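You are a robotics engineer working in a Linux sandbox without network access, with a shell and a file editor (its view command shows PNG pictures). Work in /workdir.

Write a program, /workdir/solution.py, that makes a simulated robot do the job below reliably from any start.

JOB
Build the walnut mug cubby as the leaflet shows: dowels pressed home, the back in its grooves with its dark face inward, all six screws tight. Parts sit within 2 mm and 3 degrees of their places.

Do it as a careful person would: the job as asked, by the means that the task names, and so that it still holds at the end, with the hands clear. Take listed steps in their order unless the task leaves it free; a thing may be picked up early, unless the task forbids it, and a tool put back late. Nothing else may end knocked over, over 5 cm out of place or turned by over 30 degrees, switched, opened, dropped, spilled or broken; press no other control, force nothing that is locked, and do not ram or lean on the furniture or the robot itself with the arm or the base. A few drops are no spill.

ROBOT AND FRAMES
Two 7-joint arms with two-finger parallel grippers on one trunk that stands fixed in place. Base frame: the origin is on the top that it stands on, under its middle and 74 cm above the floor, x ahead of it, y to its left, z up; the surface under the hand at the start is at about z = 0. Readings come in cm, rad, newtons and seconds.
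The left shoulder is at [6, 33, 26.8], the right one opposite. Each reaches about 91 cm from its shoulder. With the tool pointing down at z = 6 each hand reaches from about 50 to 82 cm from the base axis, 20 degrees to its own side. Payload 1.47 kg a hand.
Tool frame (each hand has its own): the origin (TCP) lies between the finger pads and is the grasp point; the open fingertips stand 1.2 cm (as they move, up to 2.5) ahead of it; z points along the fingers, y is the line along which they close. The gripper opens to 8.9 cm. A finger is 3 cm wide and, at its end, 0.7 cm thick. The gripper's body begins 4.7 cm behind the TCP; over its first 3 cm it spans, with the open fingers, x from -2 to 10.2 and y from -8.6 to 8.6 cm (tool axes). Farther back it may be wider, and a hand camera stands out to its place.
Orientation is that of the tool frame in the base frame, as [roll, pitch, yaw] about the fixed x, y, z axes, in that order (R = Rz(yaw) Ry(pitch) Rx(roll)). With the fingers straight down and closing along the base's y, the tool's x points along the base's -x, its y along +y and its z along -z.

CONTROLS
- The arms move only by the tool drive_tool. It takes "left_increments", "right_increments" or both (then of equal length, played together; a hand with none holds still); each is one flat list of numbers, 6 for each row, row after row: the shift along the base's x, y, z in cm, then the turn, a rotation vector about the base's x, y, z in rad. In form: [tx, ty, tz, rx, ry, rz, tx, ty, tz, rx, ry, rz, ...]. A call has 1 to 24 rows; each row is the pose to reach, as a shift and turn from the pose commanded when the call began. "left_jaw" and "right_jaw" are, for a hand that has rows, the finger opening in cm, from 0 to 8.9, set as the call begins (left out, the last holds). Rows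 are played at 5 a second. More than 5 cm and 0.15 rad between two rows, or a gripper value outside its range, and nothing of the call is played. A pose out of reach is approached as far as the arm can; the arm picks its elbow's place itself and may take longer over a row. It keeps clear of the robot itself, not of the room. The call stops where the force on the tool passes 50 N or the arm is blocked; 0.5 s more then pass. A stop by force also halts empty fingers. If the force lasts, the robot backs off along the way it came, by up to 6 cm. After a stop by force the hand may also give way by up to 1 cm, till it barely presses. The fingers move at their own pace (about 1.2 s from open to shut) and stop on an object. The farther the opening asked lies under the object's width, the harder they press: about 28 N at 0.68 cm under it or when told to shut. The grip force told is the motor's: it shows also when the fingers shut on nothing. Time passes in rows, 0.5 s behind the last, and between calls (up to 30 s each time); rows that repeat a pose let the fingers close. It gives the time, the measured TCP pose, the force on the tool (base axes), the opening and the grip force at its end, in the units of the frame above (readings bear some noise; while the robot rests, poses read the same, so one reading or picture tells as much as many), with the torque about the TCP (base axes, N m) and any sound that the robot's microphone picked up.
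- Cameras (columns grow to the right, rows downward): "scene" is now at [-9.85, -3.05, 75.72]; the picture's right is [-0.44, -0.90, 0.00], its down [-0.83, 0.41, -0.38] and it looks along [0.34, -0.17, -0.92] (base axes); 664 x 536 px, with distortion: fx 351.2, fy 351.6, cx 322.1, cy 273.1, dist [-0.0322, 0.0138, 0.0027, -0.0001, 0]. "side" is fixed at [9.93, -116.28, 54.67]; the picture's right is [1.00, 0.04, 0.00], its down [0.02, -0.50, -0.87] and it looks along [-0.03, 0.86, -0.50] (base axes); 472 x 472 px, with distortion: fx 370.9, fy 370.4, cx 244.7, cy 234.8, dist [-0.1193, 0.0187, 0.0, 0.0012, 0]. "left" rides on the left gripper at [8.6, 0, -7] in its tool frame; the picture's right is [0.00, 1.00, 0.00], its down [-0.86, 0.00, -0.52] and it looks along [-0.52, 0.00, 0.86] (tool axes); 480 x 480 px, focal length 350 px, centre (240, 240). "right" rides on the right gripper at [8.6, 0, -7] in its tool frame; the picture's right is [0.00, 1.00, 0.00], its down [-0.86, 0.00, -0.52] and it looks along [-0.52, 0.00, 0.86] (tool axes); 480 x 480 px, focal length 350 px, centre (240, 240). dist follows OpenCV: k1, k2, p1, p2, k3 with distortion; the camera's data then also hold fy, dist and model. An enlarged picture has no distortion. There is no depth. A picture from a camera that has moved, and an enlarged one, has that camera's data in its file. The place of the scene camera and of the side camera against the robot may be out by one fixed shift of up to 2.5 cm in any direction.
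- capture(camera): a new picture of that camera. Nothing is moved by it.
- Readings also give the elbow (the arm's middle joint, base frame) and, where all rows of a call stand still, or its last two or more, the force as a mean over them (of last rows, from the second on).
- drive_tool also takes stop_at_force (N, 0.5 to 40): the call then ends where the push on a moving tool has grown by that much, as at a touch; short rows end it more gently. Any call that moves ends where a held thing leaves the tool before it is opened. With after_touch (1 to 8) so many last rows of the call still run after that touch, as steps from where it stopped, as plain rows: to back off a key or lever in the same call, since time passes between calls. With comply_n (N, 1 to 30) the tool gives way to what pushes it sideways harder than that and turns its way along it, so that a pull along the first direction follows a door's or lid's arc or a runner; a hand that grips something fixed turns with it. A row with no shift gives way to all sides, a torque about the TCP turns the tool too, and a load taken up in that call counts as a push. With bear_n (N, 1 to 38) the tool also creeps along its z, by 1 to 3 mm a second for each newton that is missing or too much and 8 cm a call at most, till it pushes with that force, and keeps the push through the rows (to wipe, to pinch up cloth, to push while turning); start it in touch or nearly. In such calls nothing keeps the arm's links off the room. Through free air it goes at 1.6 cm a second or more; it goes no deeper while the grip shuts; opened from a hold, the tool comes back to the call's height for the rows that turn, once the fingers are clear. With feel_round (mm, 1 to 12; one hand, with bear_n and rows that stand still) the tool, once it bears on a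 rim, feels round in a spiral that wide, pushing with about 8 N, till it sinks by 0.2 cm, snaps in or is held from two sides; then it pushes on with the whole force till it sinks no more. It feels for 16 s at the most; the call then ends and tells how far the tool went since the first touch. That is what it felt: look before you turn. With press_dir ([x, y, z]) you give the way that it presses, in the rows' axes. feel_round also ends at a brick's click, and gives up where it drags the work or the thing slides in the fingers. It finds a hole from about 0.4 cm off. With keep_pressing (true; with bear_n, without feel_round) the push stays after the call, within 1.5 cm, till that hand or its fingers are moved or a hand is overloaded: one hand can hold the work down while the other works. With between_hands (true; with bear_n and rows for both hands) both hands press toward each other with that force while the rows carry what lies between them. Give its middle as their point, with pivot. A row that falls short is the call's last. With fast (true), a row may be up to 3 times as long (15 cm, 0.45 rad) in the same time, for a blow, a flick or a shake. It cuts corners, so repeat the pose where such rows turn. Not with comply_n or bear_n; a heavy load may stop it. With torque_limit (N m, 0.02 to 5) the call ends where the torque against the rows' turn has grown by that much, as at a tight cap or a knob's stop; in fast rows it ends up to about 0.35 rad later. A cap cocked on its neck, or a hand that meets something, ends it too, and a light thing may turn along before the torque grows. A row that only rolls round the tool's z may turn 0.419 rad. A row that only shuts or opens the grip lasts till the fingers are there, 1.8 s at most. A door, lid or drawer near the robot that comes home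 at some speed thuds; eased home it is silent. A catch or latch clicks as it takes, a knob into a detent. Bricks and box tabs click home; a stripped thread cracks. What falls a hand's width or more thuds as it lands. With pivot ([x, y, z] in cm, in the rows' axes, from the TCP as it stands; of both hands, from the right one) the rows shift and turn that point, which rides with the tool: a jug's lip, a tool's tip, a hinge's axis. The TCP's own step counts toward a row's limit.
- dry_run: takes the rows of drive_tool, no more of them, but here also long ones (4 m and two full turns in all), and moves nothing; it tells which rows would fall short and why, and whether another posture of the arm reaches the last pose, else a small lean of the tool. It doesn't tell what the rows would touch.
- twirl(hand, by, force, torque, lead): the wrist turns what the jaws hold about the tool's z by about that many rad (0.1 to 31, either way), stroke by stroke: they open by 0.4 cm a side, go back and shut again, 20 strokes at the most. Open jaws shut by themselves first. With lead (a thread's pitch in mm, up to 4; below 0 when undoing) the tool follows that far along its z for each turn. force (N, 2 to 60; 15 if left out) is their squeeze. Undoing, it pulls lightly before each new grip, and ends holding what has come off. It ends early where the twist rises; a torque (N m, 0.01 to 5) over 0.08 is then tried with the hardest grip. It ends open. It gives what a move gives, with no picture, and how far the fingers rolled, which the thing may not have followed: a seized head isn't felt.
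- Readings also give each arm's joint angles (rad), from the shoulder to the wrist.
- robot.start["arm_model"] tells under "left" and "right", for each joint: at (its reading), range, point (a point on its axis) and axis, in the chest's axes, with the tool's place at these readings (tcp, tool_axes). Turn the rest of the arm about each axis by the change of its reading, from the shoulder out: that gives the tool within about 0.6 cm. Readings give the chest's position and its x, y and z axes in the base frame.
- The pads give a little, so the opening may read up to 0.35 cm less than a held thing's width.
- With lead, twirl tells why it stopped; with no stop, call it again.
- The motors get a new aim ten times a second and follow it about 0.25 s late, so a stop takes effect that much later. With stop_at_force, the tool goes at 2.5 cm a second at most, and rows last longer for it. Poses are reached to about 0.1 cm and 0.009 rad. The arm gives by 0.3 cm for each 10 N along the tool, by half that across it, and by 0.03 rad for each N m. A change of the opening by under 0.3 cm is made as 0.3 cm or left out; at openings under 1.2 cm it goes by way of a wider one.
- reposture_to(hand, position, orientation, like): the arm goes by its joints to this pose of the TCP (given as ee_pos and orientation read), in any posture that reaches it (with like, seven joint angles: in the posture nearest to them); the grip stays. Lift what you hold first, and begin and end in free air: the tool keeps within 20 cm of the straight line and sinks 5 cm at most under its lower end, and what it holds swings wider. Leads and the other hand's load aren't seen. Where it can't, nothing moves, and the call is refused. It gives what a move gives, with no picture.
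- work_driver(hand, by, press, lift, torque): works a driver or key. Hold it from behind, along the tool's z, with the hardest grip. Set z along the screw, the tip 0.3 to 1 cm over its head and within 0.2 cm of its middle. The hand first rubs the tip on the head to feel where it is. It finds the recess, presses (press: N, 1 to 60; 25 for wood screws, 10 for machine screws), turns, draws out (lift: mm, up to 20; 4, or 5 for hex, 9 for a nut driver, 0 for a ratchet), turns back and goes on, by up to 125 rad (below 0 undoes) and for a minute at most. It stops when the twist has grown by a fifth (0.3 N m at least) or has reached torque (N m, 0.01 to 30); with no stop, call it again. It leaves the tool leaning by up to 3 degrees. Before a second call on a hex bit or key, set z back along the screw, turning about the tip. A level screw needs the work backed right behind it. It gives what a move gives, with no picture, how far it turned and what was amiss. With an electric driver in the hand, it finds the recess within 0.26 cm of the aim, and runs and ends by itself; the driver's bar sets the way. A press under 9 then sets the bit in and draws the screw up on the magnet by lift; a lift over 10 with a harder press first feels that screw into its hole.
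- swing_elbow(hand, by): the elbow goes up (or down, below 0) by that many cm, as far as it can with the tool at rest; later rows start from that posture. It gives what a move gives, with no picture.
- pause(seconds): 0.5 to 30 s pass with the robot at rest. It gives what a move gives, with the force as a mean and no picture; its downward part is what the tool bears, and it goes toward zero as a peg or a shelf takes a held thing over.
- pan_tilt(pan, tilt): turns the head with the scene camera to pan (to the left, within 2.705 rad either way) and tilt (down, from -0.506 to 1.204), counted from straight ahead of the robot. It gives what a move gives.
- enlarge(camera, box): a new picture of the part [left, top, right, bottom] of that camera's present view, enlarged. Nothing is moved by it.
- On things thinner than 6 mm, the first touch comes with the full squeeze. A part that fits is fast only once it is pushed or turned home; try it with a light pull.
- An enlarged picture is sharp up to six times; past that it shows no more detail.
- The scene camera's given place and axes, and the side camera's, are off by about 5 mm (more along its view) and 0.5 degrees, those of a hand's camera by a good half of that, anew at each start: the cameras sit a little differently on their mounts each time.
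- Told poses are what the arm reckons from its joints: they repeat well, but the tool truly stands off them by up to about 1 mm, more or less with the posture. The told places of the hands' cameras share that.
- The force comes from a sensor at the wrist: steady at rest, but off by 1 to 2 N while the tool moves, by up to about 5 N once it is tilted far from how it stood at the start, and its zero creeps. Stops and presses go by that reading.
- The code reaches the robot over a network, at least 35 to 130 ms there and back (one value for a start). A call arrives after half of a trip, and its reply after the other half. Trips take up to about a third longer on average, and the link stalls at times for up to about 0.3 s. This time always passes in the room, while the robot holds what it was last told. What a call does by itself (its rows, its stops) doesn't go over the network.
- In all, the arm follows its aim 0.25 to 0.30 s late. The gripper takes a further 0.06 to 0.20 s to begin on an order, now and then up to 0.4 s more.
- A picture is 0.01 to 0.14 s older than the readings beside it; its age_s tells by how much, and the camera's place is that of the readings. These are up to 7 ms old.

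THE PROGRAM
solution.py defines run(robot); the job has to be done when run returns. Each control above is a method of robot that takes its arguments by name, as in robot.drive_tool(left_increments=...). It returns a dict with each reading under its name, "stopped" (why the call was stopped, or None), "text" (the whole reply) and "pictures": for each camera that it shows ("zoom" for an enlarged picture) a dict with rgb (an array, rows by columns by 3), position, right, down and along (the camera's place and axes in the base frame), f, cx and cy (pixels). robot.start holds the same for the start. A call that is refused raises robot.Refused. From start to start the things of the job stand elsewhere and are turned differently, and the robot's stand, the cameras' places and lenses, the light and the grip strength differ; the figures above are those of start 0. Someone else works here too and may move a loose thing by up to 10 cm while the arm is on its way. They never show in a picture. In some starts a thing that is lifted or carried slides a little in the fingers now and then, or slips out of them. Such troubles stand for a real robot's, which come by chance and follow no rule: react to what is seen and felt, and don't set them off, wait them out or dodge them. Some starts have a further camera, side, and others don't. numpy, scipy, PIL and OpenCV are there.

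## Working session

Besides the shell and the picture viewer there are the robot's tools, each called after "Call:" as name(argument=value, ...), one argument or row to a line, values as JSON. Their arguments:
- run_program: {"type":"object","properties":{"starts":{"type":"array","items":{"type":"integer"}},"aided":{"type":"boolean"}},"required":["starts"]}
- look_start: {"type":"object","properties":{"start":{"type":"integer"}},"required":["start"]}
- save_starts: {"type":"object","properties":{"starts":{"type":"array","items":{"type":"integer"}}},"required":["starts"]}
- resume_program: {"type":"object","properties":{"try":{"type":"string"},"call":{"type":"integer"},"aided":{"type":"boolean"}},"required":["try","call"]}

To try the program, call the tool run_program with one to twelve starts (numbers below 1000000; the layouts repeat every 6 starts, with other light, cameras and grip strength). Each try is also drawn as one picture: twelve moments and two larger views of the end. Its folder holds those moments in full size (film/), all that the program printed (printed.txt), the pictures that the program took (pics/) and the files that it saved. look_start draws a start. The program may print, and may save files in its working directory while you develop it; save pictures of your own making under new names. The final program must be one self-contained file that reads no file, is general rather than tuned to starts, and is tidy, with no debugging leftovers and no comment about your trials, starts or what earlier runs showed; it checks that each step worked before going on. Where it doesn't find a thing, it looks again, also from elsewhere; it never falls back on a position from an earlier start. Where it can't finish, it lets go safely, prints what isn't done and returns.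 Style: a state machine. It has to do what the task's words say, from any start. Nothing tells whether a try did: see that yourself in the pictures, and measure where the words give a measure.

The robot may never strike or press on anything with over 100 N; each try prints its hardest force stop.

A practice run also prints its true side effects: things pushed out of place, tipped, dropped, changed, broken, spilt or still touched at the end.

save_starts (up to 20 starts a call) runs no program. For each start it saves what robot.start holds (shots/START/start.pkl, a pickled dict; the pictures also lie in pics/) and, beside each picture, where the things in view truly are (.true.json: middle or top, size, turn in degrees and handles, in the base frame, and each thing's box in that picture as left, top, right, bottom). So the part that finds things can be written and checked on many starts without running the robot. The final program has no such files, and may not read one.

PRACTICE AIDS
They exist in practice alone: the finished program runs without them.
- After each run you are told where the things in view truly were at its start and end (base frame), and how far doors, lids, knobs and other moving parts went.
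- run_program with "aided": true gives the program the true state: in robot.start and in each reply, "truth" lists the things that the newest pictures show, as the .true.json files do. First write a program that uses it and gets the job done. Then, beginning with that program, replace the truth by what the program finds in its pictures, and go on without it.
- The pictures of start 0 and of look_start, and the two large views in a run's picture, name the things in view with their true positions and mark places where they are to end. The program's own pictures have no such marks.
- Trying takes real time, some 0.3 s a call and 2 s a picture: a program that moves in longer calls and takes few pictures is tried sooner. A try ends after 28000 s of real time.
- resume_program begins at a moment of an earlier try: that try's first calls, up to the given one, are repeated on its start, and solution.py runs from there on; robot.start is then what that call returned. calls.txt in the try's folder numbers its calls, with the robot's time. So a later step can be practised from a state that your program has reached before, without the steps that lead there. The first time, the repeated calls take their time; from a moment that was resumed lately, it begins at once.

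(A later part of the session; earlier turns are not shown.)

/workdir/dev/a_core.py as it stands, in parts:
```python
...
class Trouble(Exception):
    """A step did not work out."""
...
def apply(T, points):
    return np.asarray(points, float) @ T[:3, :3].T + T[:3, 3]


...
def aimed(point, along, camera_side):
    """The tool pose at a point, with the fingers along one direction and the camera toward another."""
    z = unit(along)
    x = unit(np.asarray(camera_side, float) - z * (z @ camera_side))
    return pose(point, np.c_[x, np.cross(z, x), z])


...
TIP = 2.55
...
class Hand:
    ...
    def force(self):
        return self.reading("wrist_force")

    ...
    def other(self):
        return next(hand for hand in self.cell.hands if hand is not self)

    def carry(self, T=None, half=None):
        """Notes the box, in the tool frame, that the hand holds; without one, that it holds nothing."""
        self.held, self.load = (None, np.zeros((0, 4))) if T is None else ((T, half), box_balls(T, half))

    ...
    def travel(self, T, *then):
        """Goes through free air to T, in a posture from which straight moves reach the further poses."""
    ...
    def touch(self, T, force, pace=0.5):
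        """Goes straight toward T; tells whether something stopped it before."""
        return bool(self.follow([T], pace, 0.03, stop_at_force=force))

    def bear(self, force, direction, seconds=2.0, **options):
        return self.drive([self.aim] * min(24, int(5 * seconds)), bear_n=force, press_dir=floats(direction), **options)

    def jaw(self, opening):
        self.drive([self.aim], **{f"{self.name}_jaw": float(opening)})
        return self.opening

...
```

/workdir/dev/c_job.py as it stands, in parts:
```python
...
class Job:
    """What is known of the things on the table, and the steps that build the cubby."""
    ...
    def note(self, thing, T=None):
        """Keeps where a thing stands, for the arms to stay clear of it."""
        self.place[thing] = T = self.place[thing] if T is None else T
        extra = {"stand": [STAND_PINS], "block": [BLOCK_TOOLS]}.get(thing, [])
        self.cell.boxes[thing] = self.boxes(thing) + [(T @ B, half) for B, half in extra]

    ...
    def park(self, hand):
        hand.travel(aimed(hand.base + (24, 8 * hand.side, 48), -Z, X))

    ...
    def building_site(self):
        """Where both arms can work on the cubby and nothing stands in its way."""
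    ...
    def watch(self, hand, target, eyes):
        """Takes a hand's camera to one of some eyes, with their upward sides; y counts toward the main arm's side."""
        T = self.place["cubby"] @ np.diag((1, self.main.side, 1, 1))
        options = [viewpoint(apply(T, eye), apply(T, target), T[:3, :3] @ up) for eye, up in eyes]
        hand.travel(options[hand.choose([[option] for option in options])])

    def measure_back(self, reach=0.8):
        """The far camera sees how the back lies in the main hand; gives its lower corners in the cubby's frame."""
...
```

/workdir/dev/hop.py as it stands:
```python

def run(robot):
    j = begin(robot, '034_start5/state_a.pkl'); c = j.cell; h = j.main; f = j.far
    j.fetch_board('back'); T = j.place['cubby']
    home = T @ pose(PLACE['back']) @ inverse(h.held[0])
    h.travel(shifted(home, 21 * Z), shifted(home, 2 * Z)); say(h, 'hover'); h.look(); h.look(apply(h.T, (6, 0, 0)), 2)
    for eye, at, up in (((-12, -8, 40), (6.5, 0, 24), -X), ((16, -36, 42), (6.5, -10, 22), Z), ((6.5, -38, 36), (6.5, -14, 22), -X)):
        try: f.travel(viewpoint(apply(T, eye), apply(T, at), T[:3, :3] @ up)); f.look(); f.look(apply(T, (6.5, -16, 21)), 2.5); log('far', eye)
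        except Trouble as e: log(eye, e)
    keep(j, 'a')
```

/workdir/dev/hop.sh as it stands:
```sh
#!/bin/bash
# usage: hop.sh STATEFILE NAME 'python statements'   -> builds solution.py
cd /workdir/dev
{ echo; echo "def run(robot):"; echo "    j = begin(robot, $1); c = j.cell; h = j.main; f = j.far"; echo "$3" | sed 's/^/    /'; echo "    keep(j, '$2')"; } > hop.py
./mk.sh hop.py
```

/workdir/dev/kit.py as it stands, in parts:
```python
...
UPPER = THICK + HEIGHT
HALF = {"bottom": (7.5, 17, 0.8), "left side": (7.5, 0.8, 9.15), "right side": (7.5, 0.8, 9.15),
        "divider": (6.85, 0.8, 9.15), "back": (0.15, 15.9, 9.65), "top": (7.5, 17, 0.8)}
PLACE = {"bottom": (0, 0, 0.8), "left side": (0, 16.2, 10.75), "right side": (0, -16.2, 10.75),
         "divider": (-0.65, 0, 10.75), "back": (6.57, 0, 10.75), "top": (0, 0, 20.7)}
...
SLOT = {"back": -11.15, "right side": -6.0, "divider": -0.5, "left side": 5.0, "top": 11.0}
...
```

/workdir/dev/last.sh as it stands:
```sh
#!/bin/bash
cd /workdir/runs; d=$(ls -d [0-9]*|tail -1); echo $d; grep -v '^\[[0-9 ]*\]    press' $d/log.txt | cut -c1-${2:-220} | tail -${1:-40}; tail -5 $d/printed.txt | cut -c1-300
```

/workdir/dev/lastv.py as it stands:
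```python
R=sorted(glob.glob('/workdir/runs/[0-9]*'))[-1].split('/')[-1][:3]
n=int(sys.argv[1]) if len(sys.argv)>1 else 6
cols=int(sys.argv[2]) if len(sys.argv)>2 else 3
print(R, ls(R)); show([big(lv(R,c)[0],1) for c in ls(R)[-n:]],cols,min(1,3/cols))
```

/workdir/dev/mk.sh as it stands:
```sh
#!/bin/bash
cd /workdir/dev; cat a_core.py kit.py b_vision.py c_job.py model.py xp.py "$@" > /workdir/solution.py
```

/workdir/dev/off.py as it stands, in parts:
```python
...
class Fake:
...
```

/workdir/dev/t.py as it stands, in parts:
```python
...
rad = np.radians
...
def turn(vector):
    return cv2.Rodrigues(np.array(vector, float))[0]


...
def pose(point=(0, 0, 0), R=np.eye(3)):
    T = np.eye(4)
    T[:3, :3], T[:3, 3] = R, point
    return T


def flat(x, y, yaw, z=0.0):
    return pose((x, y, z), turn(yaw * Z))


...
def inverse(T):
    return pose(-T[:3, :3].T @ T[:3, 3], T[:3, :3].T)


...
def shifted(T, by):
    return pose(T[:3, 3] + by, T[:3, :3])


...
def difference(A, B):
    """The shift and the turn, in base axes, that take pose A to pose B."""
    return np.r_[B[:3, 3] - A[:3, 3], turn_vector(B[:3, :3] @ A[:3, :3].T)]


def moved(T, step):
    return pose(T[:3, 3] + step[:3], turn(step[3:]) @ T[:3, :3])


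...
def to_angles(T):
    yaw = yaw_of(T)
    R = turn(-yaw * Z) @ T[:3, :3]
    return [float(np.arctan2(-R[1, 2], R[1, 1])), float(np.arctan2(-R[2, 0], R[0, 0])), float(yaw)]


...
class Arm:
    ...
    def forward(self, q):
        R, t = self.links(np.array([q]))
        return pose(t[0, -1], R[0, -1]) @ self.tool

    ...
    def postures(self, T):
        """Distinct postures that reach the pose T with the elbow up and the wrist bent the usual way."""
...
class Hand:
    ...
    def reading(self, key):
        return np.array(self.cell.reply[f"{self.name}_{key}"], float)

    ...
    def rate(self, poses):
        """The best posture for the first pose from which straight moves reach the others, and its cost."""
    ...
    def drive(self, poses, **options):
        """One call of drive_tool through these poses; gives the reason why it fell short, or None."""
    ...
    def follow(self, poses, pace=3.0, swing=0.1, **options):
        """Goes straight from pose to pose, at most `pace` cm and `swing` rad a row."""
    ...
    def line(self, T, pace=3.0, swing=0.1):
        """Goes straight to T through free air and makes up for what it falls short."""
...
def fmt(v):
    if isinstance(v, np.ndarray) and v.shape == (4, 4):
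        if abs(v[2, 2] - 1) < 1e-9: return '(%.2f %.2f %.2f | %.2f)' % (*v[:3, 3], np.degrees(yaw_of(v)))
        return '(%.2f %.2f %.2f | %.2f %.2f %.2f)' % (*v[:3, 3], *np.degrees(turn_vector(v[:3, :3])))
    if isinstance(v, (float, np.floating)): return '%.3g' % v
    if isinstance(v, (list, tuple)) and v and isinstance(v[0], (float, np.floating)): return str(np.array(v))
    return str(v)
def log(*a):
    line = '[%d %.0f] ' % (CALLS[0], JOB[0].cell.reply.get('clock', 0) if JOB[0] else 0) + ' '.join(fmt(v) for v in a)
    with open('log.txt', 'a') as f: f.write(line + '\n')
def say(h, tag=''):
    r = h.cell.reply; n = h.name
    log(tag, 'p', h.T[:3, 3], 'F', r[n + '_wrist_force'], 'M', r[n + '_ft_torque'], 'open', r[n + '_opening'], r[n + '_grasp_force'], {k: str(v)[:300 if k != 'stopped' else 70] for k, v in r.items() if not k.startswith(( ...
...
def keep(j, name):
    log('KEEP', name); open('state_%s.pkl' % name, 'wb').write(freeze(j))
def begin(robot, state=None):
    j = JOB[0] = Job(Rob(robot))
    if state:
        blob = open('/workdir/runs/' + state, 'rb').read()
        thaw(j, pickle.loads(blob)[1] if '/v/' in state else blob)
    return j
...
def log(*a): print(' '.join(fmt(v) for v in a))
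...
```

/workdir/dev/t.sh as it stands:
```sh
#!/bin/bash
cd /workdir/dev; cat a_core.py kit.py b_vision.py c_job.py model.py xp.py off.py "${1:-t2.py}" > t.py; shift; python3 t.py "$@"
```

```bash
cd /workdir/dev; ./last.sh 60
```

```text
037_start5
[635 1019] track rack [0.112 0.111 0.23 ] share 0.757 [0.618] doubt [0.025 0.008 0.001]
[641 1025] track rack [-0.239  0.093  0.194] share 0.823 [0.573] doubt [0.011 0.011 0.001]
[643 1027] in rack back [-0.021  0.133  0.001  0.009  0.    -0.001] 1 1 [0.14  0.025 0.05  0.002 0.002 0.001]
[645 1031] at board p [28.71 58.28 18.75] F [ 0.6  0.5 -0.4] M [-0.07  0.08 -0.01] open 1.88 0.1 {}
[646 1032] short [ 0.015 -0.    -0.062]
[647 1034] lifted p [28.64 58.23 23.74] F [ 0.6  0.4 -2.4] M [-0.08  0.1   0.  ] open 0.26 24.6 {}
[660 1058] back [-0.107  0.     0.064 -0.     0.006 -0.001  0.05   0.034 -0.002] [0.906 0.832] ends [-0.011  0.043  2.895 -0.064  0.043  2.983]
[660 1058] KEEP hover
[660 1058] --- offset 0 0
[663 1060] back [-0.073 -0.002 -0.055 -0.001  0.     0.    -0.009  0.025  0.001] [0.899 0.819] ends [ 0.021 -0.027  1.    -0.079 -0.027  1.088]
[666 1062] back [-0.013 -0.001  0.048 -0.001 -0.    -0.     0.043  0.024 -0.001] [0.89  0.828] ends [-0.072 -0.109  0.429 -0.145 -0.108  0.505]
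[669 1066] back [-0.055 -0.002 -0.048 -0.001  0.03  -0.    -0.025  0.014 -0.001] [0.919 0.829] ends [-0.03  -0.719 -1.308 -0.067 -0.691  0.035]
[669 1066]    stop False M [-0.3    0.014 -0.02 ] [0.6 1.2 0.7]
[670 1068] --- offset 0.12 0
[673 1070] back [-0.076 -0.001  0.002 -0.     0.003 -0.    -0.     0.008 -0.   ] [0.921 0.828] ends [ 0.163 -0.005  0.994  0.124 -0.005  1.021]
[676 1072] back [ 0.065 -0.001  0.022 -0.    -0.003 -0.     0.027  0.02   0.   ] [0.897 0.863] ends [ 0.156 -0.136  0.491  0.121 -0.136  0.495]
[679 1076] back [-0.009 -0.003 -0.021 -0.     0.     0.    -0.064  0.019  0.001] [0.906 0.848] ends [ 0.233 -0.095 -0.001  0.225 -0.095  0.009]
[679 1076]    stop True M [ 0.03  -0.009  0.02 ] [ 0.7  0.5 -0.4]
[680 1078] --- offset -0.12 0
[683 1079] back [-0.055 -0.001 -0.028  0.     0.001 -0.     0.022 -0.013  0.   ] [0.884 0.833] ends [-0.112 -0.014  0.987 -0.191 -0.013  1.041]
[686 1082] back [ 0.026 -0.001  0.034  0.    -0.001 -0.     0.018  0.006 -0.001] [0.896 0.837] ends [-0.087 -0.029  0.431 -0.133 -0.029  0.467]
[689 1085] back [ 0.039 -0.005 -0.044  0.002 -0.    -0.    -0.147  0.01  -0.   ] [0.924 0.835] ends [-0.054 -0.111 -0.181 -0.017 -0.111  0.003]
[689 1085]    stop True M [-0.389 -0.048  0.   ] [ 0.7  0.6 -0.5]
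[691 1088] --- offset 0 0.12
[694 1090] back [-0.012 -0.001  0.038  0.001  0.002 -0.     0.029  0.     0.   ] [0.906 0.802] ends [0.01  0.063 0.866 0.01  0.064 1.1  ]
[697 1092] back [-0.025  0.001  0.025  0.     0.001 -0.     0.069 -0.003  0.   ] [0.896 0.83 ] ends [0.002 0.037 0.368 0.004 0.038 0.63 ]
[700 1096] back [-0.056  0.001 -0.056 -0.002  0.027  0.     0.104 -0.001  0.   ] [0.919 0.782] ends [-0.024 -0.536 -1.315 -0.012 -0.508  0.018]
[700 1096]    stop False M [-0.341  0.033  0.   ] [0.8 1.5 1.1]
[701 1098] --- offset 0 -0.12
[704 1100] back [-0.07  -0.003  0.007  0.     0.005  0.    -0.088 -0.004  0.   ] [0.906 0.844] ends [ 0.166 -0.203  0.82   0.137 -0.201  1.13 ]
[707 1102] back [ 0.085  0.     0.072 -0.001 -0.003 -0.     0.03   0.016  0.   ] [0.89  0.802] ends [ 0.138 -0.204  0.445  0.095 -0.204  0.494]
[710 1106] back [-0.037 -0.003 -0.03  -0.    -0.001  0.    -0.063  0.004  0.   ] [0.886 0.818] ends [ 0.188 -0.168 -0.018  0.198 -0.168  0.003]
[710 1106]    stop True M [ 0.021 -0.05   0.01 ] [ 0.5  0.4 -0.6]
[711 1108] --- offset 0.22 0
[714 1110] back [ 0.017  0.     0.491 -0.    -0.001 -0.     0.052 -0.004 -0.001] [0.874 0.812] ends [-0.007 -0.027  0.475  0.013 -0.027  0.489]
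[717 1112] back [ 0.032 -0.001 -0.015 -0.    -0.002 -0.    -0.007  0.012  0.   ] [0.894 0.816] ends [-0.012 -0.033  0.494  0.003 -0.033  0.457]
[720 1116] back [-0.062  0.    -0.024 -0.002  0.008  0.     0.06  -0.014 -0.   ] [0.944 0.852] ends [-0.041 -0.18  -0.402  0.036 -0.176  0.062]
[720 1116]    stop True M [-0.072  0.099  0.05 ] [ 0.4  0.4 -1.9]
[721 1118] --- offset 0 0.22
[724 1119] back [ 0.011 -0.002  0.078 -0.001 -0.001  0.001 -0.048  0.009  0.002] [0.898 0.827] ends [0.276 0.323 1.077 0.146 0.324 0.919]
[727 1122] back [ 0.001 -0.003 -0.087  0.001 -0.    -0.    -0.076  0.    -0.   ] [0.915 0.834] ends [0.227 0.255 0.642 0.114 0.256 0.468]
[730 1125] back [-0.004 -0.001  0.032 -0.     0.002 -0.     0.021 -0.009 -0.001] [0.893 0.856] ends [ 0.252  0.154 -0.028  0.117  0.154  0.029]
[730 1125]    stop True M [-0.149 -0.033  0.01 ] [ 0.5  0.8 -0.9]
[731 1128] --- offset -0.22 0
[735 1130] back [ 0.018 -0.003 -0.031  0.002 -0.    -0.    -0.05   0.002 -0.   ] [0.861 0.844] ends [-0.024  0.085  1.125 -0.126  0.085  0.98 ]
[739 1133] back [ 0.003 -0.001  0.057  0.001  0.    -0.     0.016 -0.003 -0.   ] [0.89 0.79] ends [-0.177  0.056  0.376 -0.26   0.056  0.428]
[742 1137] back [ 0.02  -0.001 -0.024 -0.    -0.001 -0.     0.017  0.002  0.   ] [0.924 0.812] ends [-0.154  0.048 -0.017 -0.243  0.048  0.007]
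[742 1137]    stop True M [-0.018 -0.08   0.   ] [ 0.5  0.8 -0.6]
[743 1139] KEEP a
```

```bash
cd /workdir/dev; cat > e21.py <<'EOF'
def run(robot):
    j = begin(robot, '037_start5/state_hover.pkl'); c = j.cell; h = j.main; f = j.far
    def at(x, y, z, tilt, s=1):
        return j.place['cubby'] @ pose((6.565 + x, s * (15.9 + y), UPPER + z), turn(-s * tilt * X)) @ pose((0, -s * 15.9, 9.65)) @ inverse(h.held[0])
    ax = j.place['cubby'][:3, 0]
    def wig(A, B, n, amp):
        st = difference(A, B)
        return [shifted(moved(A, st * (k + 1) / n), amp * np.sin((k + 1) * np.pi / 3) * ax) for k in range(n)]
    j.measure_back(3)
    for amp, x in ((0, 0), (0, 0), (0, 0), (.25, 0), (.25, 0), (.25, .12), (.25, -.12), (.15, 0), (.15, .12), (.15, -.12)):
        log('--- amp', amp, x)
        h.line(at(x, -.25, 1.0, .03)); j.measure_back()
        h.line(at(x, -.25, 0.3, .03))
        h.drive(wig(h.aim, at(x, -.25, -.6, .035), 24, amp)); M = h.reading('ft_torque')
        e = j.measure_back()
        if e[0, 2] < UPPER - .3:
            h.follow([at(x, .25, -.6, .03)], .15)
            h.drive(wig(h.aim, at(x, .25, -.8, .02), 24, amp))
            h.drive(wig(h.aim, at(x, .25, -1.0, .008), 24, amp)); M2 = h.reading('ft_torque')
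            e = j.measure_back(1.5); log('   M', M, M2, h.force, 'IN' if e[:, 2].max() < UPPER - .25 else 'second blocked')
        else: log('   first blocked', M)
        h.line(shifted(h.aim, 2.5 * Z), .5)
    keep(j, 'a')
EOF
./mk.sh e21.py
```

```text
(no output)
```

Call:
resume_program(
  try="037_start5",
  call=660,
)

```text
start 5: the program ran to its end; ended at 1255 s after 112 calls; force stops 0; side effects: mug cubby back is still touched; picture: runs/038_start5/film.png
truly, at the start (base frame, cm): cubby bottom middle [21.4, 25.7, 0.8], turned -96.0 degrees; cubby side middle [24.2, 73.5, 8.3], turned 17.0 degrees; cubby side middle [27.4, 63.0, 8.3], turned 17.0 degrees; cubby divider middle [25.8, 68.2, 7.7], turned 17.0 degrees; cubby back middle [28.9, 57.9, 10.5], turned 17.0 degrees; cubby top middle [22.5, 79.3, 8.3], turned 17.0 degrees; wooden dowel middle [11.6, -2.9, 3.0], turned -82.0 degrees; wooden dowel middle [12.0, -5.9, 3.0], turned -82.0 degrees; wooden dowel middle [13.3, -14.8, 3.0], turned -82.0 degrees; wooden dowel middle [13.8, -17.8, 3.0], turned -82.0 degrees; wooden dowel middle [15.4, -8.4, 3.0], turned -82.0 degrees; wooden dowel middle [15.9, -11.4, 3.0], turned -82.0 degrees; cross screwdriver middle [31.0, -5.9, 10.1], turned -90.0 degrees; electric cross screwdriver middle [30.9, -14.3, 15.9], turned -90.0 degrees; way bar (green end pushed in: it drives in; red: o middle [30.4, -14.3, 10.8], slid to 0.5 (shut -0.5, open 0.5); board holder middle [25.6, 68.7, 2.0], turned -73.0 degrees
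truly, at the end (base frame, cm): cubby bottom middle [28.0, 24.1, 0.8], turned -91.0 degrees; cubby side middle [28.4, 40.3, 10.8], turned 178.0 degrees; cubby side middle [27.7, 7.9, 10.8], turned -147.0 degrees; cubby divider middle [27.4, 24.1, 10.8], turned -172.0 degrees; cubby back middle [34.5, 24.1, 32.0], turned -91.0 degrees; cubby top middle [22.5, 79.3, 8.3], turned 17.0 degrees; wood screw middle [12.4, -8.9, 2.3], turned -82.0 degrees; wood screw middle [12.9, -11.8, 2.3], turned -82.0 degrees; wood screw middle [14.5, -2.5, 2.3], turned -82.0 degrees; wood screw middle [15.0, -5.5, 2.3], turned -82.0 degrees; wood screw middle [16.3, -14.3, 2.3], turned -82.0 degrees; wood screw middle [16.8, -17.3, 2.3], turned -82.0 degrees; cross screwdriver middle [31.0, -5.9, 10.1], turned -90.0 degrees; leaflet middle [54.7, 22.4, 13.3], turned -106.0 degrees; electric cross screwdriver middle [30.9, -14.3, 15.9], turned -90.0 degrees; way bar (green end pushed in: it drives in; red: o middle [30.4, -14.3, 10.8], slid to 0.5 (shut -0.5, open 0.5)
truly, parts that move: way bar (green end pushed in: it drives in; red: o slides from -5 (shut) to 5 (open) mm: 5 at the start, 5 to 5 on the way, 5 at the end
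```

```bash
cd /workdir/dev; ./last.sh 60 | sed 's/back \[\([^]]*\)\] \[[^]]*\]/back/'
```

```text
038_start5
[662 1059] back ends [ 0.003  0.04   2.901 -0.062  0.04   2.979]
[662 1059] --- amp 0 0
[665 1061] back ends [-0.023 -0.202  1.08  -0.105 -0.19   1.94 ]
[669 1069] back ends [ 0.098  0.104 -0.029  0.037  0.105  0.25 ]
[669 1069]    first blocked [ 0.27  0.06 -0.01]
[670 1071] --- amp 0 0
[673 1073] back ends [ 0.001 -0.268  0.993 -0.044 -0.253  1.964]
[677 1080] back ends [-0.073 -0.216 -0.583 -0.109 -0.202  0.377]
[682 1094] back ends [-0.09   0.088 -1.134 -0.096  0.092 -0.611]
[682 1094]    M [-0.12  0.08  0.  ] [-0.41  0.11  0.  ] [ 0.5 -1.3 -2.1] IN
[683 1096] --- amp 0 0
[686 1098] back ends [ 0.015 -0.219  1.085 -0.041 -0.209  1.899]
[690 1105] back ends [ 0.081  0.162 -0.056  0.047  0.162  0.146]
[690 1105]    first blocked [ 0.22  0.11 -0.02]
[691 1107] --- amp 0.25 0
[694 1109] back ends [-0.074 -0.221  1.055 -0.043 -0.21   1.898]
[698 1117] back ends [ 0.036 -0.257 -0.528  0.04  -0.24   0.496]
[703 1130] back ends [-0.051  0.041 -1.232 -0.02   0.048 -0.549]
[703 1130]    M [-0.09  0.09  0.  ] [-0.19  0.11  0.  ] [ 0.6  0.  -2.3] IN
[704 1132] --- amp 0.25 0
[707 1134] back ends [-0.06  -0.276  0.958 -0.068 -0.26   1.942]
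[711 1142] back ends [-0.057 -0.222 -0.638  0.094 -0.202  0.466]
[716 1155] back ends [-0.065  0.028 -1.229 -0.034  0.034 -0.61 ]
[716 1155]    M [-0.07  0.09 -0.01] [-0.19  0.11 -0.02] [ 0.8  0.3 -2.3] IN
[717 1157] --- amp 0.25 0.12
[720 1159] back ends [ 0.065 -0.263  0.942  0.04  -0.249  1.889]
[724 1166] back ends [ 0.048 -0.303 -0.65   0.08  -0.28   0.562]
[729 1180] back ends [-0.085 -0.543 -1.685 -0.087 -0.495  0.056]
[729 1180]    M [-0.13  0.09 -0.02] [-0.32  0.12 -0.04] [ 0.6  0.7 -0.7] second blocked
[730 1182] --- amp 0.25 -0.12
[733 1184] back ends [-0.118 -0.308  0.946 -0.054 -0.293  1.922]
[737 1191] back ends [ 0.002 -0.309 -0.602  0.066 -0.29   0.516]
[742 1205] back ends [-0.088 -0.469 -1.54  -0.129 -0.429  0.056]
[742 1205]    M [-0.1   0.15  0.  ] [-0.46  0.04 -0.09] [1.6 1.9 1.9] second blocked
[743 1207] --- amp 0.15 0
[746 1209] back ends [ 0.014 -0.325  0.93  -0.054 -0.307  2.004]
[750 1216] back ends [-0.038 -0.235 -0.571 -0.06  -0.223  0.326]
[755 1230] back ends [ 0.008  0.061 -1.202  0.036  0.065 -0.666]
[755 1230]    M [-0.08  0.13 -0.01] [-0.2   0.11  0.  ] [ 0.6 -0.2 -2.2] IN
[756 1232] --- amp 0.15 0.12
[759 1234] back ends [ 0.048 -0.311  0.914  0.046 -0.295  1.925]
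[763 1241] back ends [ 0.156  0.241 -0.021  0.101  0.242  0.206]
[763 1241]    first blocked [0.21 0.17 0.01]
[764 1243] --- amp 0.15 -0.12
[767 1245] back ends [-0.03  -0.302  0.973 -0.101 -0.289  1.9  ]
[771 1253] back ends [-0.224  0.104 -0.036 -0.275  0.105  0.198]
[771 1253]    first blocked [ 0.14  0.15 -0.01]
[772 1255] KEEP a
```

```bash
cd /workdir/dev; cat >> c_job.py <<'EOF'

    def back_at(self, lead, x, y, z, tilt):
        """The tool's pose with the back's leading corner this far from its groove's mouth, and the other one higher."""
        corner = pose((PLACE["back"][0] + x, lead * (HALF["back"][1] + y), UPPER + z), turn(-lead * tilt * X))
        return self.place["cubby"] @ corner @ pose((0, -lead * HALF["back"][1], HALF["back"][2])) @ inverse(self.main.held[0])

    def start_back(self):
        """Works the back's lower corners into the grooves, one after the other."""
        hand, sway = self.main, 0.33 * self.place["cubby"][:3, 0]
        hand.travel(self.back_at(1, 0, 0, 3, 0), self.back_at(1, 0, 0, -14, 0))
        self.watch(self.far, (6.5, 0, 22), [((-14, -8, 44), -X), ((-12, -8, 40), -X)])
        for k, x in enumerate((0, 0, 0, 0.1, -0.1, 0.1, -0.1, 0, 0.2, -0.2)):
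            lead = (1, -1)[k // 2 % 2]
            self.measure_back(3.0)
            hand.line(self.back_at(lead, x, -0.25, 1.0, 0.03))
            self.measure_back()
            hand.line(self.back_at(lead, x, -0.25, 0.3, 0.03))
            hand.wiggle(self.back_at(lead, x, -0.25, -0.6, 0.035), sway)
            if self.measure_back()[(1 - lead) // 2, 2] < UPPER - 0.3:
                hand.follow([self.back_at(lead, x, 0.25, -0.6, 0.03)], 0.15)
                for z, tilt in ((-0.75, 0.024), (-0.85, 0.016), (-1.0, 0.009)):
                    hand.wiggle(self.back_at(lead, x, 0.25, z, tilt), sway)
                if self.measure_back(1.5)[:, 2].max() < UPPER - 0.25:
                    return
            hand.line(shifted(hand.aim, 2.5 * Z), 0.5)
        raise Trouble("the back doesn't find its grooves")

    def lower_back(self):
        """Leads the back down its grooves as far as the fingers clear the divider, and lets it slide home."""
        hand = self.main
        low = self.back_at(1, 0, 0, -14, 0)
        low = shifted(low, (UPPER + TIP + 0.2 - low[2, 3]) * Z)
        for goal in (self.back_at(1, 0, 0, -3, 0), self.back_at(1, 0, 0, -8, 0), low):
            hand.touch(goal, 12)
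            say(hand, "lowering")
        if hand.T[2, 3] > low[2, 3] + 3:
            raise Trouble("the back sticks in its grooves")
        hand.jaw(1.2)
        say(hand, "let go")
        hand.carry()
        hand.line(shifted(hand.aim, 5 * Z))
        self.built.append("back")
        self.note("cubby")

    def height_at(self, point, force, start=1.0):
        """How far above a point of the cubby the shut fingertips meet something, pushing with this force."""
        hand, T = self.main, self.place["cubby"]
        home = aimed(apply(T, point), -Z, T[:3, 0]) @ pose((0, 0, -TIP))
        hand.jaw(0)
        hand.travel(shifted(home, (start + 3) * Z), home)
        hand.line(shifted(home, start * Z))
        hand.touch(shifted(home, -0.8 * Z), force, 0.2)
        height = hand.T[2, 3] - home[2, 3]
        say(hand, "height %.2f" % height)
        hand.line(shifted(home, (start + 3) * Z))
        return height
EOF
python3 - <<'EOF'
s=open('/workdir/dev/a_core.py').read()
s=s.replace('''    def bear(self, force''','''    def wiggle(self, T, sway):
        """Goes slowly to T while swaying to and fro."""
        step = difference(self.aim, T)
        self.drive([shifted(moved(self.aim, step * k / 24), np.sin(k * np.pi / 3) * sway) for k in range(1, 25)])

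    def bear(self, force''')
open('/workdir/dev/a_core.py','w').write(s)
EOF
./hop.sh "'037_start5/state_hover.pkl'" a "j.start_back(); keep(j, 'started'); j.lower_back(); f.look(); j.park(f)
for y in (-8, 8): j.height_at((6.565, y, 20.4), 8, 4)
for y in (-16.2, 0, 16.2): j.height_at((0, y, UPPER), 8, 1)
j.find('cubby')"
```

```text
(no output)
```

Call:
resume_program(
  try="037_start5",
  call=660,
)

```text
start 5: the program crashed; ended at 1058 s after 0 calls; force stops 0; side effects: mug cubby back is still touched; picture: runs/039_start5/film.png
truly, at the start (base frame, cm): cubby bottom middle [21.4, 25.7, 0.8], turned -96.0 degrees; cubby side middle [24.2, 73.5, 8.3], turned 17.0 degrees; cubby side middle [27.4, 63.0, 8.3], turned 17.0 degrees; cubby divider middle [25.8, 68.2, 7.7], turned 17.0 degrees; cubby back middle [28.9, 57.9, 10.5], turned 17.0 degrees; cubby top middle [22.5, 79.3, 8.3], turned 17.0 degrees; wooden dowel middle [11.6, -2.9, 3.0], turned -82.0 degrees; wooden dowel middle [12.0, -5.9, 3.0], turned -82.0 degrees; wooden dowel middle [13.3, -14.8, 3.0], turned -82.0 degrees; wooden dowel middle [13.8, -17.8, 3.0], turned -82.0 degrees; wooden dowel middle [15.4, -8.4, 3.0], turned -82.0 degrees; wooden dowel middle [15.9, -11.4, 3.0], turned -82.0 degrees; cross screwdriver middle [31.0, -5.9, 10.1], turned -90.0 degrees; electric cross screwdriver middle [30.9, -14.3, 15.9], turned -90.0 degrees; way bar (green end pushed in: it drives in; red: o middle [30.4, -14.3, 10.8], slid to 0.5 (shut -0.5, open 0.5); board holder middle [25.6, 68.7, 2.0], turned -73.0 degrees
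truly, at the end (base frame, cm): cubby bottom middle [28.0, 24.1, 0.8], turned -91.0 degrees; cubby side middle [28.4, 40.3, 10.8], turned 167.0 degrees; cubby side middle [27.7, 7.9, 10.8], turned -140.0 degrees; cubby divider middle [27.4, 24.1, 10.8], turned -160.0 degrees; cubby back middle [34.6, 24.0, 32.5], turned -91.0 degrees; cubby top middle [22.5, 79.3, 8.3], turned 17.0 degrees; cross screwdriver middle [31.0, -5.9, 10.1], turned -90.0 degrees; leaflet middle [54.7, 22.4, 13.3], turned -106.0 degrees; electric cross screwdriver middle [30.9, -14.3, 15.9], turned -90.0 degrees; way bar (green end pushed in: it drives in; red: o middle [30.4, -14.3, 10.8], slid to 0.5 (shut -0.5, open 0.5)
truly, parts that move: way bar (green end pushed in: it drives in; red: o slides from -5 (shut) to 5 (open) mm: 5 at the start, 5 to 5 on the way, 5 at the end
Traceback (most recent call last):
  File "solution.py", line 1404, in run
    j.start_back(); keep(j, 'started'); j.lower_back(); f.look(); j.park(f)
    ~~~~~~~~~~~~^^
  File "solution.py", line 1276, in start_back
    hand.travel(self.back_at(1, 0, 0, 3, 0), self.back_at(1, 0, 0, -14, 0))
    ~~~~~~~~~~~^^^^^^^^^^^^^^^^^^^^^^^^^^^^^^^^^^^^^^^^^^^^^^^^^^^^^^^^^^^^
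  File "solution.py", line 1396, in _tv
    _travel(s, T, *then)
    ~~~~~~~^^^^^^^^^^^^^
  File "solution.py", line 408, in travel
    raise Trouble(f"the {self.name} hand can't reach its place")
<run_path>.Trouble: the left hand can't reach its place
```

```bash
cd /workdir/dev; ./last.sh 60 | sed 's/back \[\([^]]*\)\] \[[^]]*\]/back/'; ./t.sh lastv.py 3 3
```

```text
039_start5
    _travel(s, T, *then)
    ~~~~~~~^^^^^^^^^^^^^
  File "solution.py", line 408, in travel
    raise Trouble(f"the {self.name} hand can't reach its place")
<run_path>.Trouble: the left hand can't reach its place
039 []grep: 039_start5/log.txt: No such file or directory
Traceback (most recent call last):
  File "/workdir/dev/t.py", line 1438, in <module>
    print(R, ls(R)); show([big(lv(R,c)[0],1) for c in ls(R)[-n:]],cols,min(1,3/cols))
                     ~~~~^^^^^^^^^^^^^^^^^^^^^^^^^^^^^^^^^^^^^^^^^^^^^^^^^^^^^^^^^^^^
  File "/workdir/dev/t.py", line 1429, in show
    H = max(i.shape[0] for i in ims); W = max(i.shape[1] for i in ims)
ValueError: max() iterable argument is empty
```

View /workdir/pics/m.png

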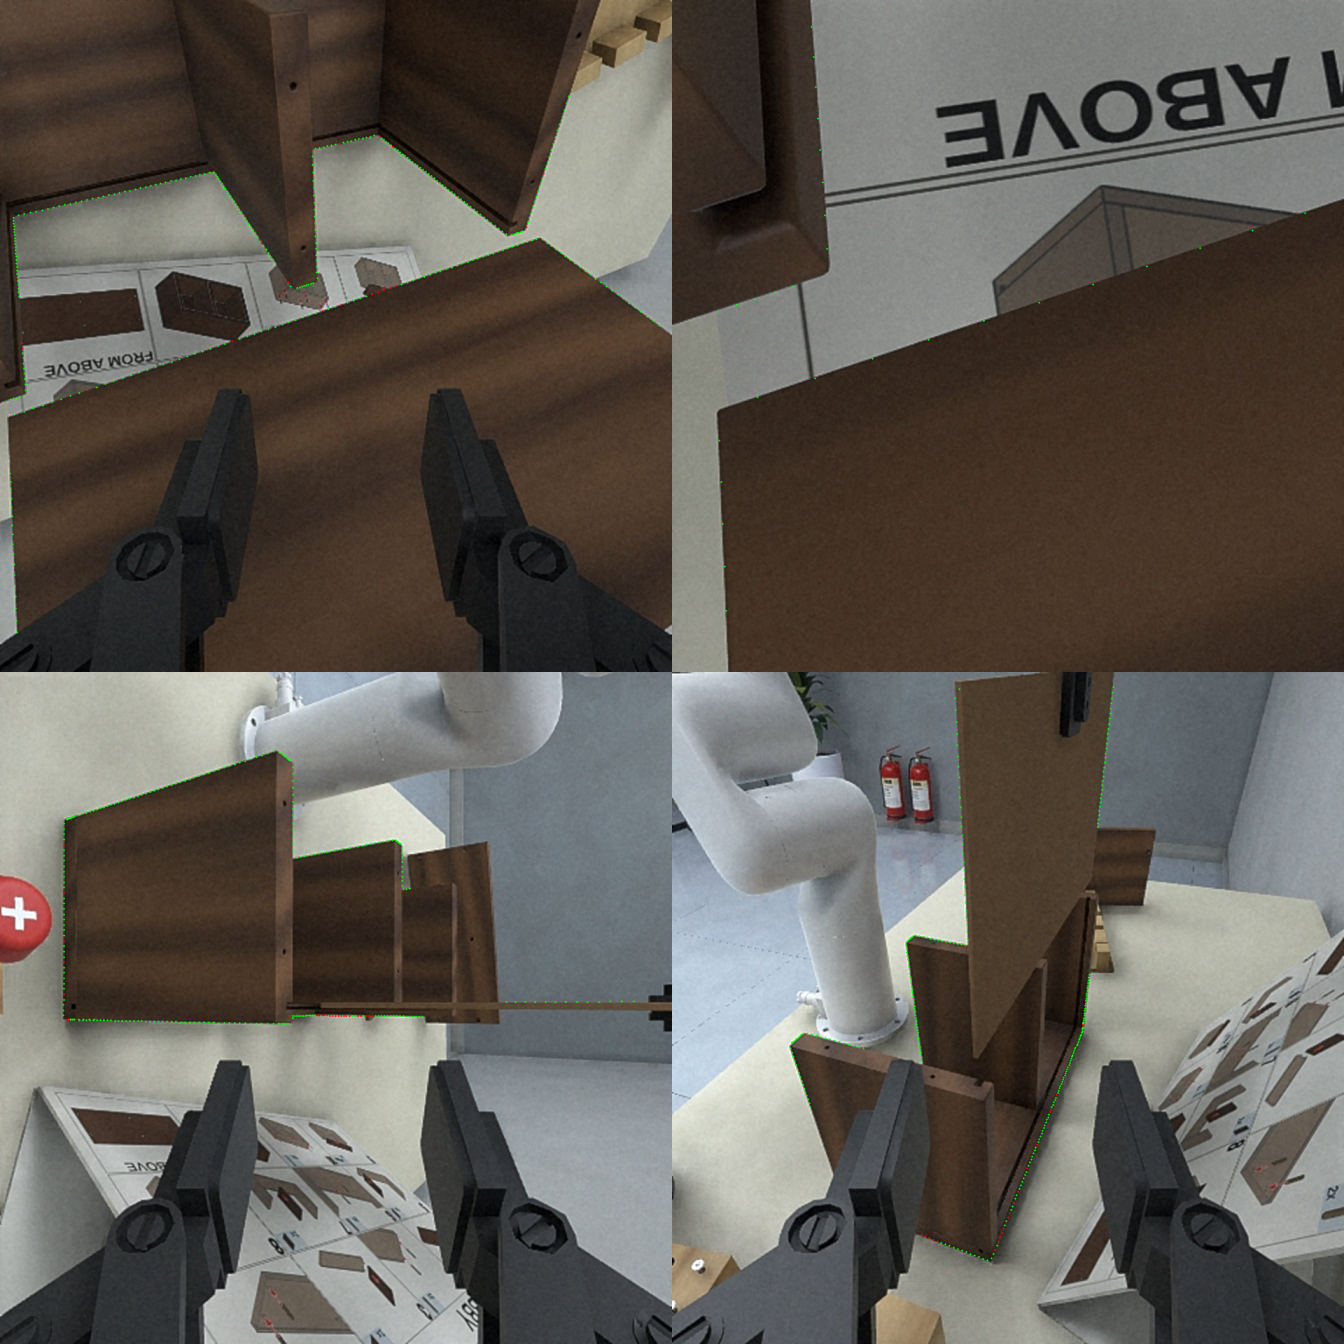

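```bash
cd /workdir/dev; python3 - <<'EOF'
s=open('/workdir/dev/c_job.py').read()
s=s.replace('''        hand = self.main
        low = self.back_at(1, 0, 0, -14, 0)
''','''        hand = self.main
        self.park(self.far)
        low = self.back_at(1, 0, 0, -14, 0)
''')
open('/workdir/dev/c_job.py','w').write(s)
EOF
./hop.sh "'037_start5/state_hover.pkl'" a "j.park(f); j.start_back(); keep(j, 'started'); j.lower_back()
for y in (-8, 8): j.height_at((6.565, y, 20.4), 8, 4)
for y in (-16.2, 0, 16.2): j.height_at((0, y, UPPER), 8, 1)
j.find('cubby')"
```

```text
(no output)
```

Call:
resume_program(
  try="037_start5",
  call=660,
)

```text
start 5: the program ran to its end; ended at 1186 s after 75 calls; force stops 0; side effects: none; picture: runs/040_start5/film.png
truly, at the start (base frame, cm): cubby bottom middle [21.4, 25.7, 0.8], turned -96.0 degrees; cubby side middle [24.2, 73.5, 8.3], turned 17.0 degrees; cubby side middle [27.4, 63.0, 8.3], turned 17.0 degrees; cubby divider middle [25.8, 68.2, 7.7], turned 17.0 degrees; cubby back middle [28.9, 57.9, 10.5], turned 17.0 degrees; cubby top middle [22.5, 79.3, 8.3], turned 17.0 degrees; wooden dowel middle [11.6, -2.9, 3.0], turned -82.0 degrees; wooden dowel middle [12.0, -5.9, 3.0], turned -82.0 degrees; wooden dowel middle [13.3, -14.8, 3.0], turned -82.0 degrees; wooden dowel middle [13.8, -17.8, 3.0], turned -82.0 degrees; wooden dowel middle [15.4, -8.4, 3.0], turned -82.0 degrees; wooden dowel middle [15.9, -11.4, 3.0], turned -82.0 degrees; cross screwdriver middle [31.0, -5.9, 10.1], turned -90.0 degrees; electric cross screwdriver middle [30.9, -14.3, 15.9], turned -90.0 degrees; way bar (green end pushed in: it drives in; red: o middle [30.4, -14.3, 10.8], slid to 0.5 (shut -0.5, open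 0.5); board holder middle [25.6, 68.7, 2.0], turned -73.0 degrees
truly, at the end (base frame, cm): cubby bottom middle [28.0, 24.1, 0.8], turned -91.0 degrees; cubby side middle [28.4, 40.3, 10.8], turned 179.0 degrees; cubby side middle [27.7, 7.9, 10.8], turned -133.0 degrees; cubby divider middle [27.4, 24.1, 10.8], turned -169.0 degrees; cubby back middle [34.6, 23.9, 10.7], turned -91.0 degrees; cubby top middle [22.5, 79.3, 8.3], turned 17.0 degrees; wood screw middle [14.5, -2.5, 2.3], turned -82.0 degrees; wood screw middle [15.0, -5.5, 2.3], turned -82.0 degrees; electric cross screwdriver middle [30.9, -14.3, 15.9], turned -90.0 degrees; cross screwdriver middle [31.0, -5.9, 10.1], turned -90.0 degrees; leaflet middle [54.7, 22.4, 13.3], turned -106.0 degrees
truly, parts that move: way bar (green end pushed in: it drives in; red: o slides from -5 (shut) to 5 (open) mm: 5 at the start, 5 to 5 on the way, 5 at the end; electric cross screwdriver shaft turns from 0 (shut) to 360 (open) degrees: -0 at the start, -0 to -0 on the way, -0 at the end
```

```bash
cd /workdir/dev; ./last.sh 60 | sed 's/back \[\([^]]*\)\] \[[^]]*\]/back/'; ./t.sh lastv.py 3 3
```

```text
040_start5
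[672 1080] back ends [-0.016 -0.092  2.937 -0.052 -0.091  3.019]
[675 1082] back ends [-0.015 -0.208  1.074 -0.106 -0.197  1.921]
[679 1090] back ends [ 0.015 -0.163 -0.548 -0.069 -0.145  0.512]
[685 1109] back ends [ 0.017  0.049 -1.227  0.011  0.057 -0.499]
[685 1109] KEEP started
[691 1121] lowering p [34.61 23.9  34.75] F [ 0.6  1.  -2.6] M [ 0.06  0.12 -0.01] open 0.26 25.6 {}
[692 1124] lowering p [34.64 23.94 29.77] F [ 0.8  0.6 -2.1] M [-0.09  0.12  0.  ] open 0.26 24.6 {}
[693 1127] lowering p [34.66 23.94 22.66] F [ 0.1  0.7 -2.4] M [-0.09  0.07 -0.02] open 0.26 25.5 {}
[694 1128] let go p [34.66 23.93 22.62] F [ 0.5  0.6 -1.1] M [-0.11  0.09 -0.01] open 1.19 0.1 {}
[702 1143] height -0.17 p [34.53 16.12 22.78] F [1.1 0.4 0. ] M [-0.1   0.17  0.  ] open 0 21.8 {'stopped': 'stopped in row 12 (left hand): the force on the tool changed by as muc'}
[709 1154] height -0.15 p [34.88 32.12 22.8 ] F [0.5 0.5 0.3] M [-0.15  0.08  0.  ] open 0 22.5 {'stopped': 'stopped in row 12 (left hand): the force on the tool changed by as muc'}
[715 1162] height -0.11 p [27.72  8.06 22.34] F [0.5 1.  0. ] M [-0.1   0.11 -0.01] open 0 22.5 {'stopped': 'stopped in row 9 (left hand): the force on the tool changed by as much'}
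[721 1169] height -0.10 p [28.07 24.24 22.35] F [ 0.4  0.7 -0.1] M [-0.08  0.13 -0.01] open 0 23.2 {'stopped': 'stopped in row 9 (left hand): the force on the tool changed by as much'}
[729 1180] height -0.11 p [28.44 40.5  22.34] F [0.2 0.5 0.2] M [-0.1   0.11  0.  ] open 0 22.3 {'stopped': 'stopped in row 9 (left hand): the force on the tool changed by as much'}
[735 1186] track cubby [-0.019 -0.134  0.134] share 0.889 [0.875] doubt [0.008 0.016 0.001]
[735 1186] KEEP a
040 [672, 675, 679, 685, 735]
```

```bash
cd /workdir/dev
python3 - <<'EOF'
import json,glob
for k in range(6):
    d={}
    for f in glob.glob(f'/workdir/shots/{k}/pics/*.true.json'):
        t=json.load(open(f)); t=t if isinstance(t,list) else t.get('things',t)
        for x in t:
            if x['name'] in ('board holder','cubby bottom','tool block','screw stand','leaflet','electric cross screwdriver'): d[x['name']]=(x['centre'][:2],x.get('yaw'))
    print(k,d)
EOF
```

```text
0 {'cubby bottom': ([20.5, -34.8], -89.0), 'leaflet': ([50.6, -36.3], -83.0), 'electric cross screwdriver': ([30.9, -74.3], -90.0)}
1 {'cubby bottom': ([22.3, 27.4], -90.0), 'electric cross screwdriver': ([30.9, -14.3], -90.0), 'tool block': ([31.0, -10.0], -90.0)}
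2 {'cubby bottom': ([24.1, 23.8], -78.0)}
3 {'cubby bottom': ([21.6, 31.3], -94.0), 'electric cross screwdriver': ([30.9, -14.3], -90.0), 'leaflet': ([48.5, 24.2], -81.0), 'tool block': ([31.0, -10.0], -90.0), 'board holder': ([28.4, 66.5], -81.0), 'screw stand': ([12.1, 0.2], -67.0)}
4 {'cubby bottom': ([23.8, 29.5], -89.0)}
5 {'cubby bottom': ([21.4, 25.7], -96.0), 'electric cross screwdriver': ([30.9, -14.3], -90.0), 'board holder': ([25.6, 68.7], -73.0)}
```

```bash
cd /workdir/runs; grep -l "search" */log.txt; for d in $(grep -l "search leaflet" */log.txt); do echo $d; grep search $d | head -6 | cut -d' ' -f4- | tr '\n' ';'; echo; done; cd ..; python3 - <<'EOF'
import json,glob
for k in range(6):
    d={}
    for f in glob.glob(f'/workdir/shots/{k}/pics/*.true.json')+glob.glob(f'/workdir/shots/{k+6}/pics/*.true.json'):
        t=json.load(open(f)); t=t if isinstance(t,list) else t.get('things',t)
        for x in t:
            if x['name'] in ('board holder','tool block','screw stand','leaflet'): d[x['name']]=(x['centre'][:2],x.get('yaw'))
    print(k,d)
EOF
```

```text
016_start0/log.txt
016_start5/log.txt
020_start5/log.txt
030_start5/log.txt
016_start0/log.txt
rack (26.88 12.50 0.00 | 8.41) 0.895;cubby (20.50 -35.00 0.00 | 0.77) 0.928;driver (30.62 -74.69 0.00 | 0.00) 0.56;block (31.06 -70.81 0.00 | -0.88) 0.896;stand (5.59 -69.22 0.00 | -29.06) 0.805;leaflet (51.31 -36.19 0.00 | 7.89) 0.654;
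016_start5/log.txt
rack (25.47 69.22 0.00 | 16.81) 0.877;cubby (21.25 25.75 0.00 | -6.17) 0.931;driver (30.94 -14.06 0.00 | 0.00) 0.556;block (30.75 -10.03 0.00 | 0.00) 0.816;stand (14.34 -9.84 0.00 | 8.49) 0.794;leaflet (54.50 21.94 0.00 | -5.58) 0.703;
0 {'leaflet': ([50.6, -36.3], -83.0), 'tool block': ([31.0, -70.0], -90.0)}
1 {'tool block': ([31.0, -10.0], -90.0), 'leaflet': ([58.1, 22.5], -99.0), 'board holder': ([27.3, 68.3], -85.0)}
2 {'leaflet': ([51.7, 23.5], -81.0)}
3 {'leaflet': ([48.5, 24.2], -81.0), 'tool block': ([31.0, -10.0], -90.0), 'board holder': ([28.4, 66.5], -81.0), 'screw stand': ([12.1, 0.2], -67.0)}
4 {'tool block': ([31.0, -10.0], -90.0), 'board holder': ([22.5, 65.6], -82.0), 'screw stand': ([11.2, -6.0], -104.0)}
5 {'board holder': ([25.6, 68.7], -73.0), 'leaflet': ([54.7, 22.4], -106.0), 'tool block': ([31.0, -10.0], -90.0), 'screw stand': ([14.2, -10.1], -82.0)}
```

```bash
cd /workdir/dev; cat >> off.py <<'EOF'
LAY = {0: dict(rack=(27,12.8,8.4), block=(31,-70,0), stand=(5.8,-69,-29), leaflet=(50.6,-36.3,7)),
 1: dict(rack=(27.3,68.3,5), block=(31,-10,0), stand=(10,-8,10), leaflet=(58.1,22.5,-9)),
 2: dict(rack=(20,67,10), block=(31,-15,0), stand=(12,-15,0), leaflet=(51.7,23.5,9)),
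 3: dict(rack=(28.4,66.5,9), block=(31,-10,0), stand=(12.1,.2,23), leaflet=(48.5,24.2,9)),
 4: dict(rack=(22.5,65.6,8), block=(31,-10,0), stand=(11.2,-6,-14), leaflet=(55,23,0)),
 5: dict(rack=(25.6,68.7,17), block=(31,-10,0), stand=(14.2,-10.1,8), leaflet=(54.7,22.4,-16))}
def put(h, T=None, q=None):
    if q is None: q = h.rate([T])[0]
    T = h.arm.forward(q); r = h.cell.reply; n = h.name
    r[n + '_ee_pos'] = list(T[:3, 3]); r[n + '_orientation'] = to_angles(T); r[n + '_joint angles'] = list(q); h.aim = T
def layout(k, built=('bottom', 'left side', 'right side', 'divider', 'back')):
    j = JOB[0] = Job(Fake(k)); j.cell.reply = dict(j.cell.reply); L = LAY[k]
    j.main, j.far = j.cell.hands[::-1] if k == 0 else j.cell.hands
    j.built = list(built); j.racked = [p for p in SLOT if p not in built]
    for t, (x, y, a) in L.items(): j.note(t, flat(x, y, rad(a)))
    j.note('driver', j.place['block'] @ pose((0, -4.2, 0)))
    j.note('cubby', j.building_site())
    for h in j.cell.hands:
        j.cell.reply[h.name + '_opening'] = 3.0
        q = h.arm.postures(aimed(h.base + (24, 8 * h.side, 48), -Z, X)); put(h, q=q[np.argmin(np.abs(q[:, 2]) + .1 * np.abs(q[:, 6]))])
    return j
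EOF
cat > t2.py <<'EOF'
for k in range(6):
    j=layout(k); f=j.far; s=j.main.side; T=j.place['cubby']; print(k,fmt(T))
    for y in (-3.5,-5,-8):
        out=[]
        for b in (45,50,55,60,65):
            G=aimed((-7.5,y*s,0),(np.cos(rad(b)),s*np.sin(rad(b)),0),-X)
            f.carry(inverse(G),HALF['top']); home=T@pose(PLACE['top'])@G
            q,c=f.rate([shifted(home,4*Z),home,home@pose((0,0,-5))])
            out.append('%d: %.2f'%(b,c))
            if b==55 and q is not None: out.append(str(q.round(2)))
        print('  y',y,*out)
EOF
./t.sh
```

```text
0 (26.00 -25.00 0.00 | -4.00)
  y -3.5 45: inf 50: inf 55: inf [ 1.51  0.03  0.    2.52 -2.58  1.05  1.27] 60: inf 65: inf
  y -5 45: inf 50: inf 55: inf [ 1.5  -0.01  0.    2.57 -2.59  1.05  1.28] 60: inf 65: inf
  y -8 45: inf 50: inf 55: 1.54 [ 1.49 -0.1   0.    2.67 -2.61  1.06  1.29] 60: 1.55 65: inf
1 (28.50 24.00 0.00 | 4.00)
  y -3.5 45: inf 50: inf 55: 1.54 [ 1.43  0.01  0.    2.54 -2.67  1.03  1.31] 60: inf 65: inf
  y -5 45: inf 50: inf 55: 1.50 [ 1.43 -0.03  0.    2.59 -2.68  1.03  1.32] 60: inf 65: inf
  y -8 45: inf 50: 1.26 55: 1.25 [ 1.41 -0.12  0.    2.69 -2.7   1.04  1.34] 60: 2.12 65: inf
2 (28.00 24.00 0.00 | 4.00)
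  y -3.5 45: inf 50: inf 55: 2.72 [ 1.05  0.01  0.4   2.54 -2.65  1.03  1.3 ] 60: inf 65: inf
  y -5 45: inf 50: inf 55: 1.50 [ 1.44 -0.04  0.    2.59 -2.66  1.04  1.31] 60: inf 65: inf
  y -8 45: inf 50: 1.42 55: 1.25 [ 1.42 -0.13  0.    2.69 -2.68  1.04  1.33] 60: 1.97 65: inf
3 (25.50 22.00 0.00 | 4.00)
  y -3.5 45: inf 50: inf 55: inf [ 1.52 -0.06  0.    2.62 -2.57  1.07  1.27] 60: inf 65: inf
  y -5 45: inf 50: inf 55: inf [ 1.51 -0.11  0.    2.67 -2.58  1.07  1.28] 60: inf 65: inf
  y -8 45: inf 50: 2.87 55: 1.25 [ 1.5  -0.2   0.    2.77 -2.6   1.07  1.29] 60: 1.55 65: inf
4 (28.50 24.00 0.00 | 4.00)
  y -3.5 45: inf 50: inf 55: 1.55 [ 1.43  0.01  0.    2.54 -2.66  1.03  1.31] 60: inf 65: inf
  y -5 45: inf 50: inf 55: 1.50 [ 1.43 -0.03  0.    2.59 -2.68  1.03  1.32] 60: inf 65: inf
  y -8 45: inf 50: 1.26 55: 1.25 [ 1.41 -0.12  0.    2.69 -2.7   1.04  1.34] 60: 2.11 65: inf
5 (27.50 25.00 0.00 | 4.00)
  y -3.5 45: inf 50: inf 55: inf [ 1.47  0.03  0.    2.51 -2.63  1.03  1.29] 60: inf 65: inf
  y -5 45: inf 50: inf 55: 1.72 [ 1.46 -0.01  0.    2.56 -2.64  1.04  1.3 ] 60: inf 65: inf
  y -8 45: inf 50: inf 55: 1.25 [ 1.44 -0.1   0.    2.66 -2.66  1.05  1.31] 60: 1.77 65: inf
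```

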